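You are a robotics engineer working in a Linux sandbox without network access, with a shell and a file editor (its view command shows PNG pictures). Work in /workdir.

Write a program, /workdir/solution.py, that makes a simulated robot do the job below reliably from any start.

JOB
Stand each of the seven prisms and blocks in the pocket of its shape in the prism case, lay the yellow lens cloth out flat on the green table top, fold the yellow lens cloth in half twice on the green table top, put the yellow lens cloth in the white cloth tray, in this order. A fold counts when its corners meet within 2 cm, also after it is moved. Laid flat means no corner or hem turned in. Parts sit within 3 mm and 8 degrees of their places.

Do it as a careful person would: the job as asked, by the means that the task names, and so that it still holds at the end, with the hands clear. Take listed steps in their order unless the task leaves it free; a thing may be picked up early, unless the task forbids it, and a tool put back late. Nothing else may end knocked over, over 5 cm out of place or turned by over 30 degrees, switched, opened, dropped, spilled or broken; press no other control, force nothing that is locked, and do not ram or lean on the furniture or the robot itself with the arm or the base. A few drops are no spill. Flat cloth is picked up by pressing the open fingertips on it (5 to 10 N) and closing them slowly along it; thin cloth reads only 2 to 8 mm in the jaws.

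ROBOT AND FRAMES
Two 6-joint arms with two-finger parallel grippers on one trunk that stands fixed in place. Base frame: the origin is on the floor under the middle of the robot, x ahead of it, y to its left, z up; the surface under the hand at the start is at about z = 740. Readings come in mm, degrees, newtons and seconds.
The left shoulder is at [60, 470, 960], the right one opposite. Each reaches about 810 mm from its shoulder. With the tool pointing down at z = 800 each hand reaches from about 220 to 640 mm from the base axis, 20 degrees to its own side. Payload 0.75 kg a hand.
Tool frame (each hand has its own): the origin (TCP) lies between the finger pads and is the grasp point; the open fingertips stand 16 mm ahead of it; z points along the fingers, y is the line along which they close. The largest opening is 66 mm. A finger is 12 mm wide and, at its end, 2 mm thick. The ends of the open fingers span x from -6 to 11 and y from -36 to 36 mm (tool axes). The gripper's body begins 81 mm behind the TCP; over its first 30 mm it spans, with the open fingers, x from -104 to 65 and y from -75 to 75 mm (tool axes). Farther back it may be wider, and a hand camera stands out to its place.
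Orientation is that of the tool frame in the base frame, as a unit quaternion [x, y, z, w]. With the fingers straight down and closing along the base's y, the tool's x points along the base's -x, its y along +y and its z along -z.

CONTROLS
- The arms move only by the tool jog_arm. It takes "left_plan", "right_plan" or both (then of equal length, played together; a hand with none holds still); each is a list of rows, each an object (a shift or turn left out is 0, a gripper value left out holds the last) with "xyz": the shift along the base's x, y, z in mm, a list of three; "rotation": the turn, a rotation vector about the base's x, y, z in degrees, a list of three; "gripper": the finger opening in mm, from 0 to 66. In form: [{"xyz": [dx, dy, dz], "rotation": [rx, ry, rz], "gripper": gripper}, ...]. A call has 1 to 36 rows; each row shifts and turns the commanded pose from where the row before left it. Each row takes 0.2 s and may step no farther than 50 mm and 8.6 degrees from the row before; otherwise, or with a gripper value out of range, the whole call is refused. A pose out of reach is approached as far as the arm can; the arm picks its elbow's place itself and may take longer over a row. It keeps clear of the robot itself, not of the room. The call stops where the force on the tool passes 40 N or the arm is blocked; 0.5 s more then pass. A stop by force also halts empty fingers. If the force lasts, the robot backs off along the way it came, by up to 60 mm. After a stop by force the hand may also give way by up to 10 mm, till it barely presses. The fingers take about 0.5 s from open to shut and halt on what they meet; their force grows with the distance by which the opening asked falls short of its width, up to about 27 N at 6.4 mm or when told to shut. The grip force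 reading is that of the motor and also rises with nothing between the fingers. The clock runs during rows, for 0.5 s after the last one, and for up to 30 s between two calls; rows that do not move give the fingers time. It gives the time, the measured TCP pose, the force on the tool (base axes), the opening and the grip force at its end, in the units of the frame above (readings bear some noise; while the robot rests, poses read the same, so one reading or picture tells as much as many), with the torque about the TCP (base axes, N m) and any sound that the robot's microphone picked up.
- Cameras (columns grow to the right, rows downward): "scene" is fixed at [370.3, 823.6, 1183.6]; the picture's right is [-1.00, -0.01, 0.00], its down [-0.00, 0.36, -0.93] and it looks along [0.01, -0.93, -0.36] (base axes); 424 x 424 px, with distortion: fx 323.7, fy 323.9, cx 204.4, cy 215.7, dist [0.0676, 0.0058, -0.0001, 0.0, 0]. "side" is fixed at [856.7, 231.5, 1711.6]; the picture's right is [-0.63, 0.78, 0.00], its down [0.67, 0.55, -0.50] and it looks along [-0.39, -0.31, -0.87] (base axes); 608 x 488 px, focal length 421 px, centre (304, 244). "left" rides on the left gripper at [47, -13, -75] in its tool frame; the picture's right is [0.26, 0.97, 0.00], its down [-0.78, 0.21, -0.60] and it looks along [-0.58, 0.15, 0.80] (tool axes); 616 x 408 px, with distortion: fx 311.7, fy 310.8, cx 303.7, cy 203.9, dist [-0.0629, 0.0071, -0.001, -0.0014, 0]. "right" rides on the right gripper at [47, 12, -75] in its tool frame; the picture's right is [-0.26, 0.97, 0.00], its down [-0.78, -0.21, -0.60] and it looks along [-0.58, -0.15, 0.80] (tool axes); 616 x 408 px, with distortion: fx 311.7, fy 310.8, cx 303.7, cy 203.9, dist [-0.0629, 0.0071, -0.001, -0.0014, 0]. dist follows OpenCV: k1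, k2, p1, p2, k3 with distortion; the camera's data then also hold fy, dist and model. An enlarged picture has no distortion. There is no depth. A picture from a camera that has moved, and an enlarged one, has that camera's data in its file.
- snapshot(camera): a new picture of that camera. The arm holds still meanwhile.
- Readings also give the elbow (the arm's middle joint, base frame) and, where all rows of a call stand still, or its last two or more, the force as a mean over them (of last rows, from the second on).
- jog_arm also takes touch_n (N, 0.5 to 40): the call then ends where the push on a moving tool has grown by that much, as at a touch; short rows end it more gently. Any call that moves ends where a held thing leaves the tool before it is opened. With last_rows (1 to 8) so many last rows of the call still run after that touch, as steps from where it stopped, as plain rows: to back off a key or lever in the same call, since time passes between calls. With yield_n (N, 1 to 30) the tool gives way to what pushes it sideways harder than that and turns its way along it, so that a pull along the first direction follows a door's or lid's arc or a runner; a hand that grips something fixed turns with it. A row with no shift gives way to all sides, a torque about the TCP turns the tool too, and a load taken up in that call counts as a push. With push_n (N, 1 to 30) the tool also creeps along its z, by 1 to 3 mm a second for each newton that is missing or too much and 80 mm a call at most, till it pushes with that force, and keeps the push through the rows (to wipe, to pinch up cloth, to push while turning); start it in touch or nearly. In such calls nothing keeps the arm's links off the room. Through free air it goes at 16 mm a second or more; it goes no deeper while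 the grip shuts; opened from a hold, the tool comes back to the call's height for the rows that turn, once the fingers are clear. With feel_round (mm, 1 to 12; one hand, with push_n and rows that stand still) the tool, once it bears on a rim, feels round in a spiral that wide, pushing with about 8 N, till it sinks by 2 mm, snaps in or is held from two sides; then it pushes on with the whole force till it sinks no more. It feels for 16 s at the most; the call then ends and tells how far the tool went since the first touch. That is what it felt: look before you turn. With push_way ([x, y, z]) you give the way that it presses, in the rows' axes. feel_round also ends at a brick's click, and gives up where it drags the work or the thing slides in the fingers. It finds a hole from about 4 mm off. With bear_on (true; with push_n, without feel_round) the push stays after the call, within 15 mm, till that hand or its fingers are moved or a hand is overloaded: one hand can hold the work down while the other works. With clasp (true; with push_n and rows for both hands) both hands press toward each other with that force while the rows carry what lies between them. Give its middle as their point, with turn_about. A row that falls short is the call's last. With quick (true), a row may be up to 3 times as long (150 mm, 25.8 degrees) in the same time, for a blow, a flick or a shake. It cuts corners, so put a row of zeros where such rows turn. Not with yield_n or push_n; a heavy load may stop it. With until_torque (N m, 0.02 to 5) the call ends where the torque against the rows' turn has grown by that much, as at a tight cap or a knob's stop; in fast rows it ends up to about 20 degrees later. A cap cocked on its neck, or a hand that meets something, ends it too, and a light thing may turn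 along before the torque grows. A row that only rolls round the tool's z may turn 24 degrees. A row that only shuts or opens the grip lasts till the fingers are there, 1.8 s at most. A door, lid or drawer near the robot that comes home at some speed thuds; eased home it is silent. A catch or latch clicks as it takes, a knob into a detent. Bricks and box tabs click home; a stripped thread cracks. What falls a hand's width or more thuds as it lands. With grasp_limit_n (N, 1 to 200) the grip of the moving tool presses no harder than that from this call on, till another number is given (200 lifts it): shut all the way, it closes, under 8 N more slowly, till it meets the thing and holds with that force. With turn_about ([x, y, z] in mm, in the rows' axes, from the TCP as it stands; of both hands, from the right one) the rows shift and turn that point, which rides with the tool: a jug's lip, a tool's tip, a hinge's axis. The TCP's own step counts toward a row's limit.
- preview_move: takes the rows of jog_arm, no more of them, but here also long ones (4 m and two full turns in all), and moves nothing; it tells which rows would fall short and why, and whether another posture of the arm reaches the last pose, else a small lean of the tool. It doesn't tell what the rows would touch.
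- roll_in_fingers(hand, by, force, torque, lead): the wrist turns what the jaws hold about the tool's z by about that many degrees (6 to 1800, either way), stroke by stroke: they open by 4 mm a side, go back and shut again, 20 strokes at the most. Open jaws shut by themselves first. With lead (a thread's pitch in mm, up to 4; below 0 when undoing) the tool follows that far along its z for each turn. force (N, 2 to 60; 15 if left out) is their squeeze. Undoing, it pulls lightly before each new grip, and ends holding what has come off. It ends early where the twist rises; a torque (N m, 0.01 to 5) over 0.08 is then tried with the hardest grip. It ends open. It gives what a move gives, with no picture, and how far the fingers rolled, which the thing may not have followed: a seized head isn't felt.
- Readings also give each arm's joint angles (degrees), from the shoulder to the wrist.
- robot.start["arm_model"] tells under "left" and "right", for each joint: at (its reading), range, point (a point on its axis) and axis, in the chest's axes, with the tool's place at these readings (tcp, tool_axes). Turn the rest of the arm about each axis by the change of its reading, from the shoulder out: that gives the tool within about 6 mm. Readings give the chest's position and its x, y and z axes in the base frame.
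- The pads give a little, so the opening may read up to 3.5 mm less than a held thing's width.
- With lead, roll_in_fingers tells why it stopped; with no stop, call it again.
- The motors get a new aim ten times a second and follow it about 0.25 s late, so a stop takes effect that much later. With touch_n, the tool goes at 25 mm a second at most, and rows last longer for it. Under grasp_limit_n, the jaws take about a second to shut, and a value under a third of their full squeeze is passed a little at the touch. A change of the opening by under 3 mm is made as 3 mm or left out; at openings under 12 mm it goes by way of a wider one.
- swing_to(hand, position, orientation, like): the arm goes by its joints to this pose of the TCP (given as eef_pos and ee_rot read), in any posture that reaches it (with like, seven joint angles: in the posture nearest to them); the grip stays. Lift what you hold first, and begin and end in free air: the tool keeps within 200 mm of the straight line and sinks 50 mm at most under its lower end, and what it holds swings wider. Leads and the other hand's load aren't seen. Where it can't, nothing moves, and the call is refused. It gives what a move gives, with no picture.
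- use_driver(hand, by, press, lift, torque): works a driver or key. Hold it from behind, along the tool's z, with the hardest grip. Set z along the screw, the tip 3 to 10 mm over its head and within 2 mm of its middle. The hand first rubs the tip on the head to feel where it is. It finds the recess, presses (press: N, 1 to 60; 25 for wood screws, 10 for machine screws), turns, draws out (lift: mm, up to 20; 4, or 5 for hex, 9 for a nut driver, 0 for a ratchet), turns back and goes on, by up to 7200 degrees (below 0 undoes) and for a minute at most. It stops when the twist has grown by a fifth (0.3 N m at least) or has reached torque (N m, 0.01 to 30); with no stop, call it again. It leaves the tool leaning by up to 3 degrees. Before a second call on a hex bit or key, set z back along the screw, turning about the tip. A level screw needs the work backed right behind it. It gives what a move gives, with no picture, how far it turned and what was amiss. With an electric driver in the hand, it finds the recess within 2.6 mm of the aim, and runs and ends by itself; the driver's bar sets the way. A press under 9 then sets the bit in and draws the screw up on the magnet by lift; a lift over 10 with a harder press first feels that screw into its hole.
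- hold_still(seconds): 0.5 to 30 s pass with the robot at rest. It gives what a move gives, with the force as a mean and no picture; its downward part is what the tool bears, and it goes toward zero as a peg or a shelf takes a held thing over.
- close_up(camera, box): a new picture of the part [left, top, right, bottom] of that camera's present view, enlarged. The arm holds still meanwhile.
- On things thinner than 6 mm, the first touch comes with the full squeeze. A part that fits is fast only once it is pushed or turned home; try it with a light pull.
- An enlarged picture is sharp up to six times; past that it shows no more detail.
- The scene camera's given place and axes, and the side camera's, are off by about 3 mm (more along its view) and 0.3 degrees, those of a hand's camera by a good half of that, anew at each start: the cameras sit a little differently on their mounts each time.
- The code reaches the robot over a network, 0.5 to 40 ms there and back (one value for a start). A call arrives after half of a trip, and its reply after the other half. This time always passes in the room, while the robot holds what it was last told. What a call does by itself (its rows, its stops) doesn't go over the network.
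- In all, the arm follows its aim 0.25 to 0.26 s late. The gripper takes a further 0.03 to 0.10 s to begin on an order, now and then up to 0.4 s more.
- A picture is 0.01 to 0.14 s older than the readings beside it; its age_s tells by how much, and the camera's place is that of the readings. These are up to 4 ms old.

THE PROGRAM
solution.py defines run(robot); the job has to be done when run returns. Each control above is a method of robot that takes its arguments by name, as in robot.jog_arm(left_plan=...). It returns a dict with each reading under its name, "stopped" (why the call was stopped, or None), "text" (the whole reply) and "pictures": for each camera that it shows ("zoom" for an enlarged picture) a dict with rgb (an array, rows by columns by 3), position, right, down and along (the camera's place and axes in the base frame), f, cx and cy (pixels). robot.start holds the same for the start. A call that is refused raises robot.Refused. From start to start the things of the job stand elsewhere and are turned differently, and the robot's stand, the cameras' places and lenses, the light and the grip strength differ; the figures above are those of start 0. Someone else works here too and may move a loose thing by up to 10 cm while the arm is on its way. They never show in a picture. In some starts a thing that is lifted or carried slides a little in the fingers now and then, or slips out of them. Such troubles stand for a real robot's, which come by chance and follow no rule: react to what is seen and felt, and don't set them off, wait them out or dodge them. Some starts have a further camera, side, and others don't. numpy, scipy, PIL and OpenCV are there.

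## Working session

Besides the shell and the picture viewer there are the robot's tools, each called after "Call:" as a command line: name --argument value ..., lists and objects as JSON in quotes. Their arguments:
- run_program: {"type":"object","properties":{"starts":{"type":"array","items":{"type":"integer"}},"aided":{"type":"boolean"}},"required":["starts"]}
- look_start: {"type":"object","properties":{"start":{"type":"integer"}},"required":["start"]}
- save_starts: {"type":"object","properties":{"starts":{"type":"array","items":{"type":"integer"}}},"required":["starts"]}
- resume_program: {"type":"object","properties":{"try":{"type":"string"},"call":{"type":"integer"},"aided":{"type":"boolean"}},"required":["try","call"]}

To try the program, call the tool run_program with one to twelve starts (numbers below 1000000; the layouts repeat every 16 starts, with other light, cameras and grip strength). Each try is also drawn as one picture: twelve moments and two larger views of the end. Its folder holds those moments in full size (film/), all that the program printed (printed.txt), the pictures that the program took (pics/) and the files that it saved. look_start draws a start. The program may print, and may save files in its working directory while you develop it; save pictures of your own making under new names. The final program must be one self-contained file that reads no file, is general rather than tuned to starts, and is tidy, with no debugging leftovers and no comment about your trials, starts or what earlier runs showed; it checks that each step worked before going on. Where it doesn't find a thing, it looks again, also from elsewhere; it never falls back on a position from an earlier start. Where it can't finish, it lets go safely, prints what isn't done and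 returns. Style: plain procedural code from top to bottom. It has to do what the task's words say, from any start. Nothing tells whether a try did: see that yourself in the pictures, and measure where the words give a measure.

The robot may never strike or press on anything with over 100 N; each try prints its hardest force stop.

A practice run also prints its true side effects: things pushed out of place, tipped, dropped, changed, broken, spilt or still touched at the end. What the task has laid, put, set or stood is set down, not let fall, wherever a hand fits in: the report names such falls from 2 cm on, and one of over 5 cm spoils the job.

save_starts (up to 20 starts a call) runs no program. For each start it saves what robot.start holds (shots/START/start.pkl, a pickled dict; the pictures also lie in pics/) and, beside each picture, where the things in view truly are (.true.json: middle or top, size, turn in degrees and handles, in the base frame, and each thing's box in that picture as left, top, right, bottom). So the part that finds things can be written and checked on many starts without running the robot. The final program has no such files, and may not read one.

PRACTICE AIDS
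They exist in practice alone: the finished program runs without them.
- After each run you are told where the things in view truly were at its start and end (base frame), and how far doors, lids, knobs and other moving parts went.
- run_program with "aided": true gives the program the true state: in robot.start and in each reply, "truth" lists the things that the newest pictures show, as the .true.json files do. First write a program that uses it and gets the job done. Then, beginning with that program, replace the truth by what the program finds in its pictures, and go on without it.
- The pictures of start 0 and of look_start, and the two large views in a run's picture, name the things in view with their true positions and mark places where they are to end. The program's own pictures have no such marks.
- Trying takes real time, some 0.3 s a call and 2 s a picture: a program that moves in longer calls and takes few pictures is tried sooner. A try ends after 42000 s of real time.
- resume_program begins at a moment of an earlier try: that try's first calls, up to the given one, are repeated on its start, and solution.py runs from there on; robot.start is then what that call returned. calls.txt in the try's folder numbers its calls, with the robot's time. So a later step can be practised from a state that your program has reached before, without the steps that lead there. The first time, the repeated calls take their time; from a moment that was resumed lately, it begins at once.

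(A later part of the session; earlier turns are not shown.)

```bash
cd /workdir && wc -l src/*.py dev/*.py | tail -50 && cat src/80_fold.py
```

```text
    54 dev/e20.py
    32 dev/e21.py
    11 dev/e22.py
    49 dev/e23.py
    64 dev/e26.py
     6 dev/e27.py
     5 dev/e28.py
    13 dev/e3.py
    46 dev/e4.py
    27 dev/e5.py
    12 dev/e6.py
    49 dev/e7.py
    18 dev/e8.py
    23 dev/e9.py
    11 dev/fine.py
    11 dev/fine2.py
    12 dev/fine3.py
    36 dev/fric.py
     8 dev/fric2.py
    26 dev/fric3.py
    17 dev/fric4.py
    49 dev/hooks.py
    42 dev/kin.py
    47 dev/lib0.py
    56 dev/lib1.py
    13 dev/map.py
    22 dev/off.py
    38 dev/pin.py
    14 dev/rect.py
    11 dev/sheet.py
     9 dev/t1.py
    11 dev/t10.py
    23 dev/t11.py
    13 dev/t12.py
     4 dev/t13.py
    14 dev/t14.py
    22 dev/t15.py
     5 dev/t16.py
    15 dev/t2.py
     8 dev/t3.py
    15 dev/t4.py
    14 dev/t5.py
    16 dev/t6.py
    10 dev/t7.py
     4 dev/t8.py
    14 dev/t9.py
    25 dev/top.py
    13 dev/tr_prism.py
    20 dev/trace.py
  3443 total


# ---------------------------------------------------------------- handling the cloth

TIP = np.array([0.0, 0.0, 16.0])
PINCH_GAPE = 32.0
# Ways to pinch: how far in the inner fingertip goes, the hand's roll at first and at last, the share of the way it goes along.
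PINCHES = [(25.0, 4.5, 12.0, 1.0), (25.0, 4.5, 12.0, 0.0), (38.0, 3.0, 3.0, 1.0)]


def tip(hand):
    return apply(tool(hand), TIP)


def tip_pose(point, yaw, lean):
    """The pose that puts the lower part of the fingertips on a point."""
    R = pointing(yaw, lean)
    return point + UP * 6.0 * abs(R[2, 0]) + np.clip(lean / 6.0, -4.0, 4.0) * bearing(yaw) - R @ TIP, R


def effort(hand, pose):
    """Joints for a pose and how awkward they are; (None, inf) out of reach."""
    q = posture_for(hand, pose)
    if q is None:
        return None, np.inf
    return q, 1.5 * max(0.0, 48.0 - q[2]) + max(0.0, 40.0 - q[4]) + 0.1 * abs(q[3]) + 0.3 * max(0.0, abs(q[5]) - 100.0)


def arm_points(hand, q):
    """Points on a hand's body and its forearm."""
    pose, (_, elbow, wrist) = tool_at(hand, q), chain(hand, q)
    forearm = [box_corners(point, [25.0] * 3) for point in np.linspace(wrist, elbow, 6)]
    return np.concatenate([apply(pose, BODY_CORNERS), apply(pose, BODY[:, 0]), [apply(pose, TIP)], *forearm])


def apart(joints):
    """How much room two hands at these joints leave each other."""
    if len(joints) < 2:
        return np.inf
    return min(clearance(tool_at(a, joints[a]), PINCH_GAPE, arm_points(b, joints[b])) for a, b in (HANDS, HANDS[::-1]))


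def things():
    """Points on the tray's rim, on the case and on the prisms."""
    rim = along_outline(SQUARE * TRAY_SIDE, 6.0, 0.0)[0]
    return np.concatenate([apply(world["tray"], rim + z * UP) for z in (8.0, TRAY_HEIGHT - 3.0)] + [obstacles(None)])


def stances(hand, options, gape=0.0):
    """From (point, yaw, lean, cost), the ways in which a hand can have its fingertips there; the best first."""
    ways, points = [], things()
    for point, yaw, lean, cost in options:
        pose = tip_pose(point, yaw, lean)
        q, awkward = effort(hand, pose)
        if q is not None:
            room = clearance(pose, gape, points[np.abs(points - pose[0]).max(axis=1) < 170.0])
            cost += awkward + 0.25 * abs(lean - 15.0) + 3.0 * max(0.0, 14.0 - room)
            ways += [{"cost": cost, "point": point, "yaw": yaw, "lean": lean, "q": q}] * bool(room > 4.0)
    return sorted(ways, key=lambda way: way["cost"])


def joint_stance(options):
    """The best choice from each hand's stances that keeps the hands apart, or None."""
    choices = itertools.product(*(ways[:20] for ways in options.values()))
    for choice in sorted(choices, key=lambda ways: sum(way["cost"] for way in ways))[:120]:
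        if apart({hand: way["q"] for hand, way in zip(options, choice)}) > 35.0:
            return dict(zip(options, choice))
    return None


def closing_way(corner, yaw):
    """The heading from the outer finger to the inner one."""
    return corner["inward"] + wrap(yaw + 90.0 - corner["inward"], 180.0)


def pinch_point(corner, yaw, depth=PINCHES[0][0]):
    """Where the middle between the open fingertips goes: one of them on the corner, the other just beside it."""
    closing = closing_way(corner, yaw)
    aside = np.sin(np.radians(corner["inward"] - closing)) * 7.0 * bearing(closing + 90.0)
    return lifted(corner["at"], TABLE_Z) + aside + (depth - PINCH_GAPE / 2) * bearing(closing)


def hover_joints(hand, way):
    """Joints that hold a hand over its stance, so that its camera has the spot in plain view; None out of reach."""
    for back, rise in ((35.0, 70.0), (15.0, 55.0), (0.0, 40.0)):
        point = way["point"] + rise * UP - (back + 0.85 * rise * np.tan(np.radians(way["lean"]))) * bearing(way["yaw"])
        q = joints_for(hand, tip_pose(point, way["yaw"], way["lean"]), way["q"], 0.5)
        if q is not None:
            return q
    return None


def pinch_stances(hand, corner, penalty=lambda yaw: 0.0):
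    """Stances for pinching a corner; `penalty` weighs the hand's heading."""
    options = []
    for off, side, lean in itertools.product(range(-45, 46, 15), (-90, 90), (0, 15, 30, 40, 47)):
        yaw = wrap(corner["inward"] + off + side)
        options.append((pinch_point(corner, yaw), yaw, lean, 0.1 * abs(off) + penalty(yaw)))
    ways = [dict(way, corner=corner, hover=hover_joints(hand, way)) for way in stances(hand, options, PINCH_GAPE)[:25]]
    return [way for way in ways if way["hover"] is not None]


def has_cloth(hand):
    return 0.8 < opening(hand) < 14.0


def sharpened(corner, view):
    """A corner as a close view shows it; None if the cloth's outline is not there."""
    cloth, _, seen = chart([view])
    outline = outline_of(cloth) if cloth.any() else np.zeros((0, 2))
    outline = outline[(np.linalg.norm(outline - corner["at"], axis=1) < 28.0) & (map_at(depth_in(seen), outline) > 3.0)]
    if len(outline) < 8:
        return None
    away = np.linalg.norm(outline - corner["at"], axis=1)
    depth = outline @ bearing(corner["inward"])[:2] + 0.2 * away if corner["angle"] < 140.0 else away
    return dict(corner, at=outline[depth.argmin()])


def inspect(chosen):
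    """Take the hands over their stances, and give the corners as seen from there; None if one is not found."""
    swing_all({hand: way["hover"] for hand, way in chosen.items()}, TABLE_Z + 65.0)
    corners = {hand: sharpened(way["corner"], look(hand)) for hand, way in chosen.items()}
    return None if None in corners.values() else corners


def closing_rows(way):
    """Rows that close the fingers along the table, rolling the hand so that the outer fingertip stays down."""
    closing, (_, first, last, along) = closing_way(way["corner"], way["yaw"]), way["style"]
    gapes = np.r_[[PINCH_GAPE] * 3, np.linspace(PINCH_GAPE, 0.0, 9)[1:], 0.0]
    rolls = np.minimum(first * PINCH_GAPE / (gapes + 1e-6), last)
    return [{"gripper": float(gape), "xyz": (-along * step / 2 * bearing(closing)).tolist(),
             "rotation": (roll * bearing(closing - 90.0)).tolist()}
            for gape, step, roll in zip(gapes[1:], np.diff(gapes), np.diff(rolls))]


def pinch_pose(way, height):
    """A stance's pose at a height, rolled so that the outer fingertip is the lower one."""
    position, R = tip_pose(way["point"] + height * UP, way["yaw"], way["lean"])
    rolled = to_matrix(way["style"][1] * bearing(closing_way(way["corner"], way["yaw"]) - 90.0)) @ R
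    return position + (R - rolled) @ TIP, rolled


def press_and_close(chosen):
    """Press the open fingertips on the cloth's corners and close them slowly."""
    def poses(height):
        return {hand: pinch_pose(way, height) for hand, way in chosen.items()}

    high = {hand: shifted(pose, -0.5 * chosen[hand]["lean"] * bearing(chosen[hand]["yaw"])) for hand, pose in poses(42.0).items()}
    move({hand: [high[hand], pose] for hand, pose in poses(13.0).items()}, 15.0, {hand: PINCH_GAPE for hand in chosen})
    settle(poses(8.0), 1.5, 2)
    if max(gap(tool(hand), pose)[0] for hand, pose in poses(8.0).items()) > 15.0:
        return
    move({hand: [pose] for hand, pose in poses(-2.0).items()}, 4.0)
    plans = {hand + "_plan": closing_rows(way) for hand, way in chosen.items()}
    if take_readings(world["robot"].jog_arm(push_n=7.0, push_way=[0, 0, -1], **plans))["stopped"]:
        set_grips({hand: 0.0 for hand in chosen})


def release(hands, gape=24.0):
    """Open the fingers a little and lift them off the cloth."""
    set_grips({hand: gape for hand in hands}, 3)
    move({hand: [shifted(tool(hand), 25.0 * UP - 25.0 * tool(hand)[1][:, 2])] for hand in hands}, 10.0)


def pinch(chosen):
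    """Pinch up the cloth at these stances, deeper where a hand misses. Tells whether all hands have got it."""
    empty = dict(chosen)
    for style in pinch_order():
        corners = inspect(empty)
        if corners is None:
            break
        for hand, way in empty.items():
            way.update(corner=corners[hand], style=style, point=pinch_point(corners[hand], way["yaw"], style[0]))
            world[hand]["stance"] = way
        press_and_close(empty)
        empty = {hand: way for hand, way in empty.items() if not has_cloth(hand) or opening(hand) < 1.25}
        if not empty:
            return True
        release(empty)
    if len(empty) < len(chosen):
        release([hand for hand in chosen if hand not in empty])
    return False


def plan_way(ways, yaws, start):
    """Poses that lead the fingertips through points, near the headings wished for, with the hands leaning as their
    reach needs. Gives them and the last stances, or None."""
    poses, last = {hand: [] for hand in ways}, start
    for k in range(len(next(iter(ways.values())))):
        choices = {}
        for hand, way in ways.items():
            yaw, lean, most = last[hand]["yaw"], last[hand]["lean"], min(47.0 + 0.4 * (way[k][2] - TABLE_Z), 85.0)
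            choices[hand] = stances(hand, [
                (way[k], yaw + spin, min(lean + tilt, most), 0.15 * (abs(spin) + abs(tilt)) + 0.4 * abs(wrap(yaw + spin - yaws[hand][k])))
                for spin in (-80, -50, -30, -15, -5, 0, 5, 15, 30, 50, 80) for tilt in (-40, -25, -10, 0, 10, 25, 40)
                if -20.0 < lean + tilt <= most + 10.0])
        last = joint_stance(choices)
        if last is None:
            return None
        for hand, way in last.items():
            poses[hand].append(tip_pose(way["point"], way["yaw"], way["lean"]))
    return poses, last


def lead(ways, yaws, speed=25.0):
    """Lead the fingertips through points. Tells whether they got through, still holding the cloth."""
    plan = plan_way(ways, yaws, {hand: world[hand]["stance"] for hand in ways})
    if plan is None or not all(has_cloth(hand) for hand in ways):
        return False
    for hand in ways:
        world[hand]["stance"] = plan[1][hand]
    return move(plan[0], speed) and all(has_cloth(hand) for hand in ways)


def bar():
    """Middle, heading from right to left, and length of the line between the fingertips of both hands."""
    line = tip("left") - tip("right")
    return (tip("left") + tip("right")) / 2, heading(line), np.linalg.norm(line)


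def lead_bar(steps, speed=25.0):
    """Lead the line between the fingertips through steps like those of bar(); the hands turn with it."""
    ways = {hand: [middle + side * length * bearing(angle) for middle, angle, length in steps]
            for hand, side in zip(HANDS, (0.5, -0.5))}
    return lead(ways, {hand: [angle + world[hand]["to bar"] for _, angle, _ in steps] for hand in HANDS}, speed)


def stretch(middle, angle, length, most):
    """Draw the hands apart till the cloth holds them back. Gives the length at which it is just taut."""
    while length < most and lead_bar([(middle, angle, length + 9.0)], 10.0):
        length += 9.0
        taut = bar()[2]
        if taut < length - 6.0:
            lead_bar([(middle, angle, 2 * taut - length - 6.0)], 10.0)
            return taut - 6.0
    return length


def draping(end, out, hang):
    """The fingertips' way down that trails a hanging cloth onto the table, to lie from `end` along `out`."""
    steps = np.array([(1.34, 1.2), (1.22, 1.03), (0.97, 0.88), (0.6, 0.55), (0.25, 0.2), (0.08, 0.04), (0.0, 0.0)])
    return [np.maximum(end + hang * (x * out + z * UP) + 7.0 * UP, [205.0, -np.inf, 0.0]) for x, z in steps]


def lay_down(end, out, across, hang, most=0.0):
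    """Lift the cloth by both hands, draw it taut up to the length `most`, and trail it onto the table.

    Gives the distance between the hands, or None if it went wrong.
    """
    (middle, angle, length), way = bar(), draping(end, out, hang)
    for hand in HANDS:
        world[hand]["to bar"] = world[hand]["stance"]["yaw"] - angle
    top = lifted(end + 0.7 * hang * out, way[0][2])
    rise = [(lifted(middle + t * (top - middle), TABLE_Z + z * (top[2] - TABLE_Z)), angle + t * wrap(across - angle),
             length - 6.0) for t, z in ((0.0, 0.15), (0.05, 0.4), (0.2, 0.7), (0.45, 0.9), (0.7, 1.0), (1.0, 1.0))]
    if not lead_bar(rise):
        return None
    length = stretch(top, across, length - 6.0, most)
    return length if lead_bar([(point, across, length) for point in way]) else None


def trail(hand, end, out, hang):
    """Lift the cloth by one hand till it hangs free, and trail it down as a strip. Tells whether it went well."""
    first, way = tip(hand), draping(end, out, hang)
    rise = [lifted(first + t * (way[0] - first), TABLE_Z + z * (way[0][2] - TABLE_Z))
            for t, z in ((0.0, 0.13), (0.0, 0.4), (0.1, 0.65), (0.3, 0.9), (0.7, 1.0))]
    return lead({hand: rise + way}, {hand: [heading(end - world[hand]["shoulder"])] * len(rise + way)})


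def trail_across(hand, place):
    """Trail the cloth along a free strip of the table that both hands reach. Gives its direction, or None."""
    blocked, lanes, shoulder = cKDTree(things()[things()[:, 0] > 200.0, :2]), [], world[hand]["shoulder"]
    for angle, x, y in itertools.product(range(0, 360, 15), (-30, 0, 30, 60), range(-90, 91, 30)):
        out = bearing(angle)
        lane = place[0] + [x, y, 0.0] + np.outer(np.linspace(-190.0, 190.0, 17), out)
        cost = (130.0 - blocked.query(lane[:, :2])[0].min()).clip(0) + 4.0 * (265.0 - lane[:, 0].min()).clip(0)
        reach = np.linalg.norm([(lane[0] - shoulder)[:2], (draping(lane[0], out, 360.0)[0] - shoulder)[:2]], axis=1)
        cost += 1.5 * (reach - [680.0, 720.0]).clip(0).sum() + 0.3 * abs(lane[8, 1]) + 0.3 * abs(abs(out[1]) * 100.0 - 70.0)
        lanes.append((cost, lane[0], out))
    for _, end, out in sorted(lanes, key=lambda lane: lane[0])[:12:2]:
        if trail(hand, end, out, 360.0):
            return out
    return None


def put_down(place):
    """Set down whatever the hands still hold, and let go of it."""
    holding = [hand for hand in HANDS if has_cloth(hand)]
    if holding and tip(holding[-1])[2] > TABLE_Z + 30.0:
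        hand = max(holding, key=opening)
        other, holding = HANDS[hand == "left"], [hand]
        release([other], 66.0)
        swing(other, rest(other))
        if trail_across(hand, place) is None and has_cloth(hand):
            outward = heading(place[0] - world[hand]["shoulder"])
            low = stances(hand, [(place[0] + 20.0 * UP, outward, lean, 0.0) for lean in (0, 15, 30, 45)])
            swing(hand, low[0]["q"], TABLE_Z + 200.0, 25.0)
    if holding:
        release(holding)


def fold_over(corners):
    """Fold the far half of the cloth onto the near half. Tells whether the hands got through with it."""
    out = bearing(corners[0]["inward"] + 135.0)

    def square(yaw):
        return 0.6 * abs(wrap(yaw + 90.0 - heading(out), 180.0))

    near, far = (joint_stance({hand: pinch_stances(hand, corners[k], square) for hand, k in zip(HANDS, pair)})
                 for pair in ((1, 2), (0, 3)))
    goals = near and far and inspect(near)
    if not goals or not pinch(far):
        return False
    ways, aside = {}, np.cross(UP, out)
    for hand, way in far.items():
        first = way["point"] + tip(hand) - apply(tip_pose(way["point"], way["yaw"], way["lean"]), TIP)
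        inset = (first - lifted(way["corner"]["at"], 0.0)) @ aside * aside
        last = lifted(goals[hand]["at"], TABLE_Z) + inset + (way["style"][0] - 5.0) * out
        ways[hand] = [lifted(first + t * (last - first), TABLE_Z + z) for t, z in (
            (0.07, 25), (0.25, 70), (0.45, 115), (0.55, 115), (0.75, 70), (0.92, 28), (1.0, 9))]
    for part in (slice(0, 1), slice(1, 6), slice(6, 7)):
        if not lead({hand: way[part] for hand, way in ways.items()}, {hand: [far[hand]["yaw"]] * 7 for hand in far}, 18.0):
            return False
    settle({hand: tip_pose(*(world[hand]["stance"][key] for key in ("point", "yaw", "lean"))) for hand in HANDS}, 1.5, 2)
    release(HANDS)
    return True


def push_tray(distance):
    """Slide the tray along its own side, to the right or (below zero) back, with the open right fingers."""
    way = -world["tray"][1][:, 1] * np.sign(distance)
    first, last = (lifted(world["tray"][0] + (travel - TRAY_SIDE / 2) * way, TABLE_Z + 8.0) for travel in (-28.0, abs(distance) - 11.0))
    for lean, side in itertools.product((0, 15, -15, 30), (0, 180)):
        poses = [tip_pose(point, heading(way) + side, lean) for point in (first + 60.0 * UP, first, last, last - 15.0 * way + 60.0 * UP)]
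        joints = [posture_for("right", pose) for pose in poses]
        if all(q is not None for q in joints) and np.ptp(joints, axis=0).max() < 60.0:
            return swing("right", joints[0], grip=60.0) and all(move({"right": [pose]}, 10.0) for pose in poses[1:])
    return False
```

```bash
cd /workdir && cat src/85_spread.py && cat dev/cl.py dev/e27.py dev/e28.py dev/mk.sh dev/hooks.py
```

```text
# ---------------------------------------------------------------- spreading and folding the cloth

def lies_flat(outline):
    sides, stray = shape_of(outline, four_corners(outline, 0.0))
    return sides.min() > 0.94 * CLOTH_SIDE and area_of(outline) > 0.95 * CLOTH_SIDE ** 2 and stray < 9.0


def spot_on(outline, k, doubt):
    """A point of an outline, described like a corner."""
    ahead, behind = outline[(k + 12) % len(outline)] - outline[k], outline[k - 12] - outline[k]
    angle = (heading(behind) - heading(ahead)) % 360.0
    return {"at": outline[k], "inward": heading(ahead) + angle / 2, "angle": angle, "doubt": doubt}


def likely_corners(outline, last):
    """An outline's corners, with less doubt on those that the last lay makes likely to be the cloth's own."""
    corners, is_open = corners_along(outline), area_of(outline) > 0.72 * CLOTH_SIDE ** 2
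    known = [(spot, doubt) for spot, doubt in last["held"] if doubt < 12.0 or is_open]
    if last["out"] is not None:
        known.append((outline[(outline @ last["out"][:2]).argmax()], 0.0))
    for spot, doubt in known:
        near = [corner for corner in corners if np.linalg.norm(corner["at"] - spot[:2]) < 32.0]
        if not near:
            near = [spot_on(outline, np.linalg.norm(outline - spot[:2], axis=1).argmin(), 40.0)]
            corners += near
        corner = min(near, key=lambda corner: corner["doubt"])
        corner["doubt"] = corner["doubt"] + 20.0 if is_open and doubt else 1.0 + 0.2 * min(corner["doubt"], 40.0)
    for corner in corners:
        corner["doubt"] += 25.0 * sum(np.linalg.norm(corner["at"] - spot) < 40.0 for spot in last["missed"])
    return corners


def pairs_along(outline, corners, spent):
    """Pairs of spots on an outline that may be neighbouring corners of the cloth, with their doubt; the best first."""
    pairs = []
    for first in sorted(corners, key=lambda corner: corner["doubt"])[:4]:
        within = np.linalg.norm(outline - first["at"], axis=1) < 0.85 * CLOTH_SIDE
        for second in corners + [spot_on(outline, k, 50.0) for k in np.flatnonzero(within != np.roll(within, 1))]:
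            span = np.linalg.norm(first["at"] - second["at"])
            doubt = first["doubt"] + min(second["doubt"], 50.0) + 0.15 * max(0.0, 275.0 - span) + 1.5 * max(0.0, span - 298.0)
            if spent and all(min(np.linalg.norm(c["at"] - spot[:2]) for spot in spent) < 55.0 for c in (first, second)):
                doubt += 70.0
            if span > 150.0 and first["doubt"] < min(second["doubt"], 35.0):
                pairs.append((doubt, first, second))
    return sorted(pairs, key=lambda pair: pair[0])


def trailing(outline, left, right):
    """1 if the cloth lies beyond the line between two spots, as the robot sees it; -1 if it lies before it."""
    return 1.0 if (outline.mean(axis=0) - right["at"]) @ bearing(heading(left["at"] - right["at"]) - 90.0)[:2] > 0 else -1.0


def turned_stances(pair, end, across):
    """Stances for both hands on a pair of spots that suit them also when the pair has been turned to lie round `end`."""
    line = pair[0]["at"] - pair[1]["at"]
    options = {}
    for hand, corner, side in zip(HANDS, pair, (0.5, -0.5)):
        outward = heading(end + side * np.linalg.norm(line) * bearing(across) - world[hand]["shoulder"]) - across + heading(line)
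        options[hand] = pinch_stances(hand, corner, lambda yaw: 0.25 * max(0.0, abs(wrap(yaw - outward)) - 45.0))
    return joint_stance(options)


def spreading_hold(outline, last, place):
    """The stances from which the cloth is likeliest to open: of both hands, or else of one; None if there are none."""
    corners, spent = likely_corners(outline, last), [spot for spot, _ in last["held"]]
    if len(spent) == 1 and last["out"] is not None:
        spent.append(outline[(outline @ last["out"][:2]).argmax()])
    best, across = (110.0, None), heading(place[1][:, 1])
    for doubt, *pair in pairs_along(outline, corners, spent)[:6]:
        for left, right in (pair, pair[::-1]):
            swivel = abs(wrap(heading(left["at"] - right["at"]) - across))
            if swivel < 125.0 and doubt < best[0]:
                end = place[0] - trailing(outline, left, right) * CLOTH_SIDE / 2 * place[1][:, 0]
                chosen = turned_stances((left, right), end, across)
                if chosen:
                    cost = doubt + 0.05 * swivel + 0.2 * sum(way["cost"] for way in chosen.values())
                    best = min(best, (cost, chosen), key=lambda option: option[0])
    if best[1] is None:
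        for corner, hand in itertools.product(corners, HANDS):
            for way in pinch_stances(hand, corner)[:1]:
                best = min(best, (corner["doubt"] + 0.3 * way["cost"] - 1e3, {hand: way}), key=lambda option: option[0])
    return best[1]


def spread_cloth():
    """Lay the cloth out flat, by hanging it from spots ever nearer to two of its corners. Gives its outline, or None."""
    place, last = world["place"], {"held": [], "out": None, "missed": []}
    for _ in range(9):
        outline = see_cloth()
        if outline is None or lies_flat(outline):
            return outline
        world["last"] = last
        checkpoint("w%d" % _)
        chosen = spreading_hold(outline, last, place)
        log("CHOSE", chosen and {h: (w["corner"]["at"].round().tolist(), round(w["corner"]["doubt"])) for h, w in chosen.items()})
        if chosen is None:
            return None
        for hand in HANDS:
            if hand not in chosen:
                swing(hand, rest(hand))
        if not pinch(chosen):
            last["missed"] += [way["corner"]["at"] for way in chosen.values()]
            continue
        if len(chosen) == 1:
            out = trail_across(*chosen, place)
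        else:
            out = place[1][:, 0] * trailing(outline, *(way["corner"] for way in chosen.values()))
            if lay_down(place[0] - (CLOTH_SIDE / 2 - 15.0) * out, out, heading(place[1][:, 1]), 280.0, 340.0) is None:
                out = None
        held = [(tip(hand), way["corner"]["doubt"]) for hand, way in chosen.items()]
        last = {"held": [] if out is None else held, "out": out, "missed": []}
        put_down(place)
        world["cloth"] = place[0]
    return None
trace('calibrate_arm','pinch','lay_down','stretch','push_tray','trail','fold_over',args=0)
def TC(): return np.array(TRUTH['yellow lens cloth']['own_corners'])
def own():
    t=TRUTH.get('yellow lens cloth'); return t and (np.array(t['own_corners']).astype(int).tolist(),t['lies_open'],t['top_z'])
_pw=plan_way
def plan_way(*a):
    r=_pw(*a)
    if r is None: log('NO PLAN',_short(list(a[0].values())[0]))
    return r
_sc=see_cloth
def see_cloth():
    world['tag']='watch'; o=_sc(); world['tag']=None
    if o is not None:
        sides,stray=shape_of(o,four_corners(o,0.)); log('SEE area',area_of(o)/9e4,sides.round(),stray,own())
    return o
_insp=inspect
def inspect(ch):
    world['tag']='hover'; r=_insp(ch); world['tag']=None
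    log(' inspect',{h[0]:(w['corner']['at'].round().tolist(),r and r[h]['at'].round().tolist(),round(w['yaw']),w['lean'],round(w['cost'])) for h,w in ch.items()}); return r
_rel=release
def release(hands,gape=24.):
    hs=[h for h in hands if has_cloth(h)]
    if hs and 'yellow lens cloth' in TRUTH:
        world['tag']='held'; [look(h) for h in hs]; world['tag']=None; T=TC()
        log(' HELD',{h[0]:(tip(h).round().tolist(),opening(h),[(k,(T[k]-tip(h)).round().tolist()) for k in range(4) if np.linalg.norm(T[k]-tip(h))<60]) for h in hs})
    return _rel(hands,gape)
def prepare(robot):
    wake_up(robot); locate_case(); swing('right',rest('right'),grip=66.)
    calibrate_arm('left',['left']); swing('left',rest('left')); calibrate_arm('right',['left','right'])
    for n in OUTLINES:
        if n in TRUTH: world['loose'][n]=(np.array(TRUTH[n]['centre']),np.eye(3))
    world['tag']='survey'; views=watch(np.array([420,-350,0]))+watch(np.array([420,30,0])); world['tag']=None
    world['tray']=world['tray at first']=find_tray(views); log('tray',_short(world['tray']),TRUTH['white cloth tray']['centre'],TRUTH['white cloth tray']['yaw'])
    cloth,green,seen=chart(views); world['free']=ndimage.binary_closing(green|cloth|~seen,np.ones((3,3)))
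    world['place']=choose_place(295,295); need=in_the_way(rectangle(world['place'],295,295)); log('place',_short(world['place']),need)
    world['cloth']=MAP[cloth].mean(axis=0)
    if need>0:
        swing('left',rest('left')); push_tray(need+5); world['tray']=find_tray(watch(world['tray'][0]-need*world['tray'][1][:,1])); log('tray',_short(world['tray']))
    checkpoint('cal')

ORDER=None
def pinch_order():
    if ORDER: return [PINCHES[k] for k in ORDER]
    r=np.random.default_rng(int(world['readings']['clock']*1000)); return [PINCHES[k] for k in r.permutation(len(PINCHES))]
_pc=press_and_close
def press_and_close(ch):
    T=TC(); _pc(ch)
    for h,w in ch.items():
        d=np.linalg.norm(T[:,:2]-w['corner']['at'],axis=1); k=d.argmin(); seen=world.setdefault('pinched',[])
        log('PINCH',h[0],'style',PINCHES.index(w['style']),'off %d lean %d ang %d'%(wrap(w['yaw']+90-w['corner']['inward'],180),w['lean'],w['corner']['angle']),'k%d d%d z%d'%(k,d[k],T[k,2]-741),'used' if k in seen else 'new','open',opening(h))
        if d[k]<20 and has_cloth(h): seen.append(k)
def main(robot):
    prepare(robot)
    o=spread_cloth(); checkpoint('flat')
    if o is None: return
    fold_over(four_corners(o,heading(world['place'][1][:,0]))); put_down(world['place']); o=see_cloth(); checkpoint('fold1')
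def run(robot): dev_run(robot,main)
ORDER=[0,1,2]
def main(robot):
    restore(robot,BLOB); o=see_cloth()
    fold_over(four_corners(o,heading(world['place'][1][:,0]))); put_down(world['place']); world['tag']='after'; look('left'); look('right'); o=see_cloth(); checkpoint('fold1')
def run(robot): dev_run(robot,main)
#!/bin/bash
cd /workdir; cat src/*.py dev/hooks.py dev/trace.py "$@" > solution.py; python3 -m py_compile solution.py


# ================= DEV HOOKS (not in the final program)
import pickle as _pk, time as _tm, traceback as _tb
_out=[]; VIEWS=[]; MOVES=[]; TRUTH={}
def log(*a):
    if not _out: _out.append(open('out.txt','w'))
    np.set_printoptions(precision=2,suppress=True,linewidth=200)
    _out[0].write('[%d %.0fs] '%(_Rob.n,world.get('readings',{}).get('clock',0))+' '.join(('%.2f'%x if isinstance(x,float) else str(x)) for x in a)+'\n'); _out[0].flush()
class _Rob:
    n=0
    def __init__(s,r): s.r=r; s.start=r.start; s.Refused=r.Refused; s.note(r.start)
    def note(s,o):
        for t in o.get('truth') or []: TRUTH[t['name']]=t
    def __getattr__(s,name):
        def f(**k):
            o=getattr(s.r,name)(**k); _Rob.n+=1; s.note(o)
            if o.get('stopped'): log('STOPPED',name,o['stopped'][:150])
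            for key in o:
                if 'short' in key: log('SHORT',key,str(o[key])[:150])
            return o
        return f
_look=look
def look(camera,around=None):
    v=_look(camera,around); v['n']=_Rob.n
    VIEWS.append(dict(v,rgb=cv2.imencode('.png',v['rgb'].astype(np.uint8))[1],tag=world.get('tag'),truth=dict(TRUTH)))
    return v
_follow=follow
def follow(paths,grips=None,**o):
    before={h:(world[h]['q'].copy(),world[h]['slack'].copy()) for h in paths}
    r=_follow(paths,grips,**o)
    for h in paths: MOVES.append((h,before[h],np.array(paths[h]),world[h]['q'].copy(),r,o))
    return r
def dump():
    _pk.dump(dict(views=VIEWS,moves=MOVES,world={k:v for k,v in world.items() if k not in('robot','readings')},truth=TRUTH,ckpt=CKPT),open('log.pkl','wb'))
def dev_run(robot,fn):
    try: fn(_Rob(robot))
    except Exception: log(_tb.format_exc()); print("EXC",_tb.format_exc()[-200:])
    finally: log('cpu',_tm.process_time()); dump()
CKPT={}
def checkpoint(name):
    w={k:v for k,v in world.items() if k not in('robot','surveyed','lenses')}
    w['readings']={k:v for k,v in w['readings'].items() if k not in('pictures','truth')}
    w['lenses']={c:dict(v,rgb=v['rgb'].shape) for c,v in world['lenses'].items()}
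    CKPT[name]=(_Rob.n,_pk.dumps(w)); log('CHECKPOINT',name,_Rob.n)
def restore(robot,blob):
    import base64,zlib
    n,b=_pk.loads(zlib.decompress(base64.b64decode(blob))); world.update(_pk.loads(b)); _Rob.n=n; world['robot']=robot
    for v in world['lenses'].values(): v['rgb']=np.zeros(v['rgb'],np.float32)
```

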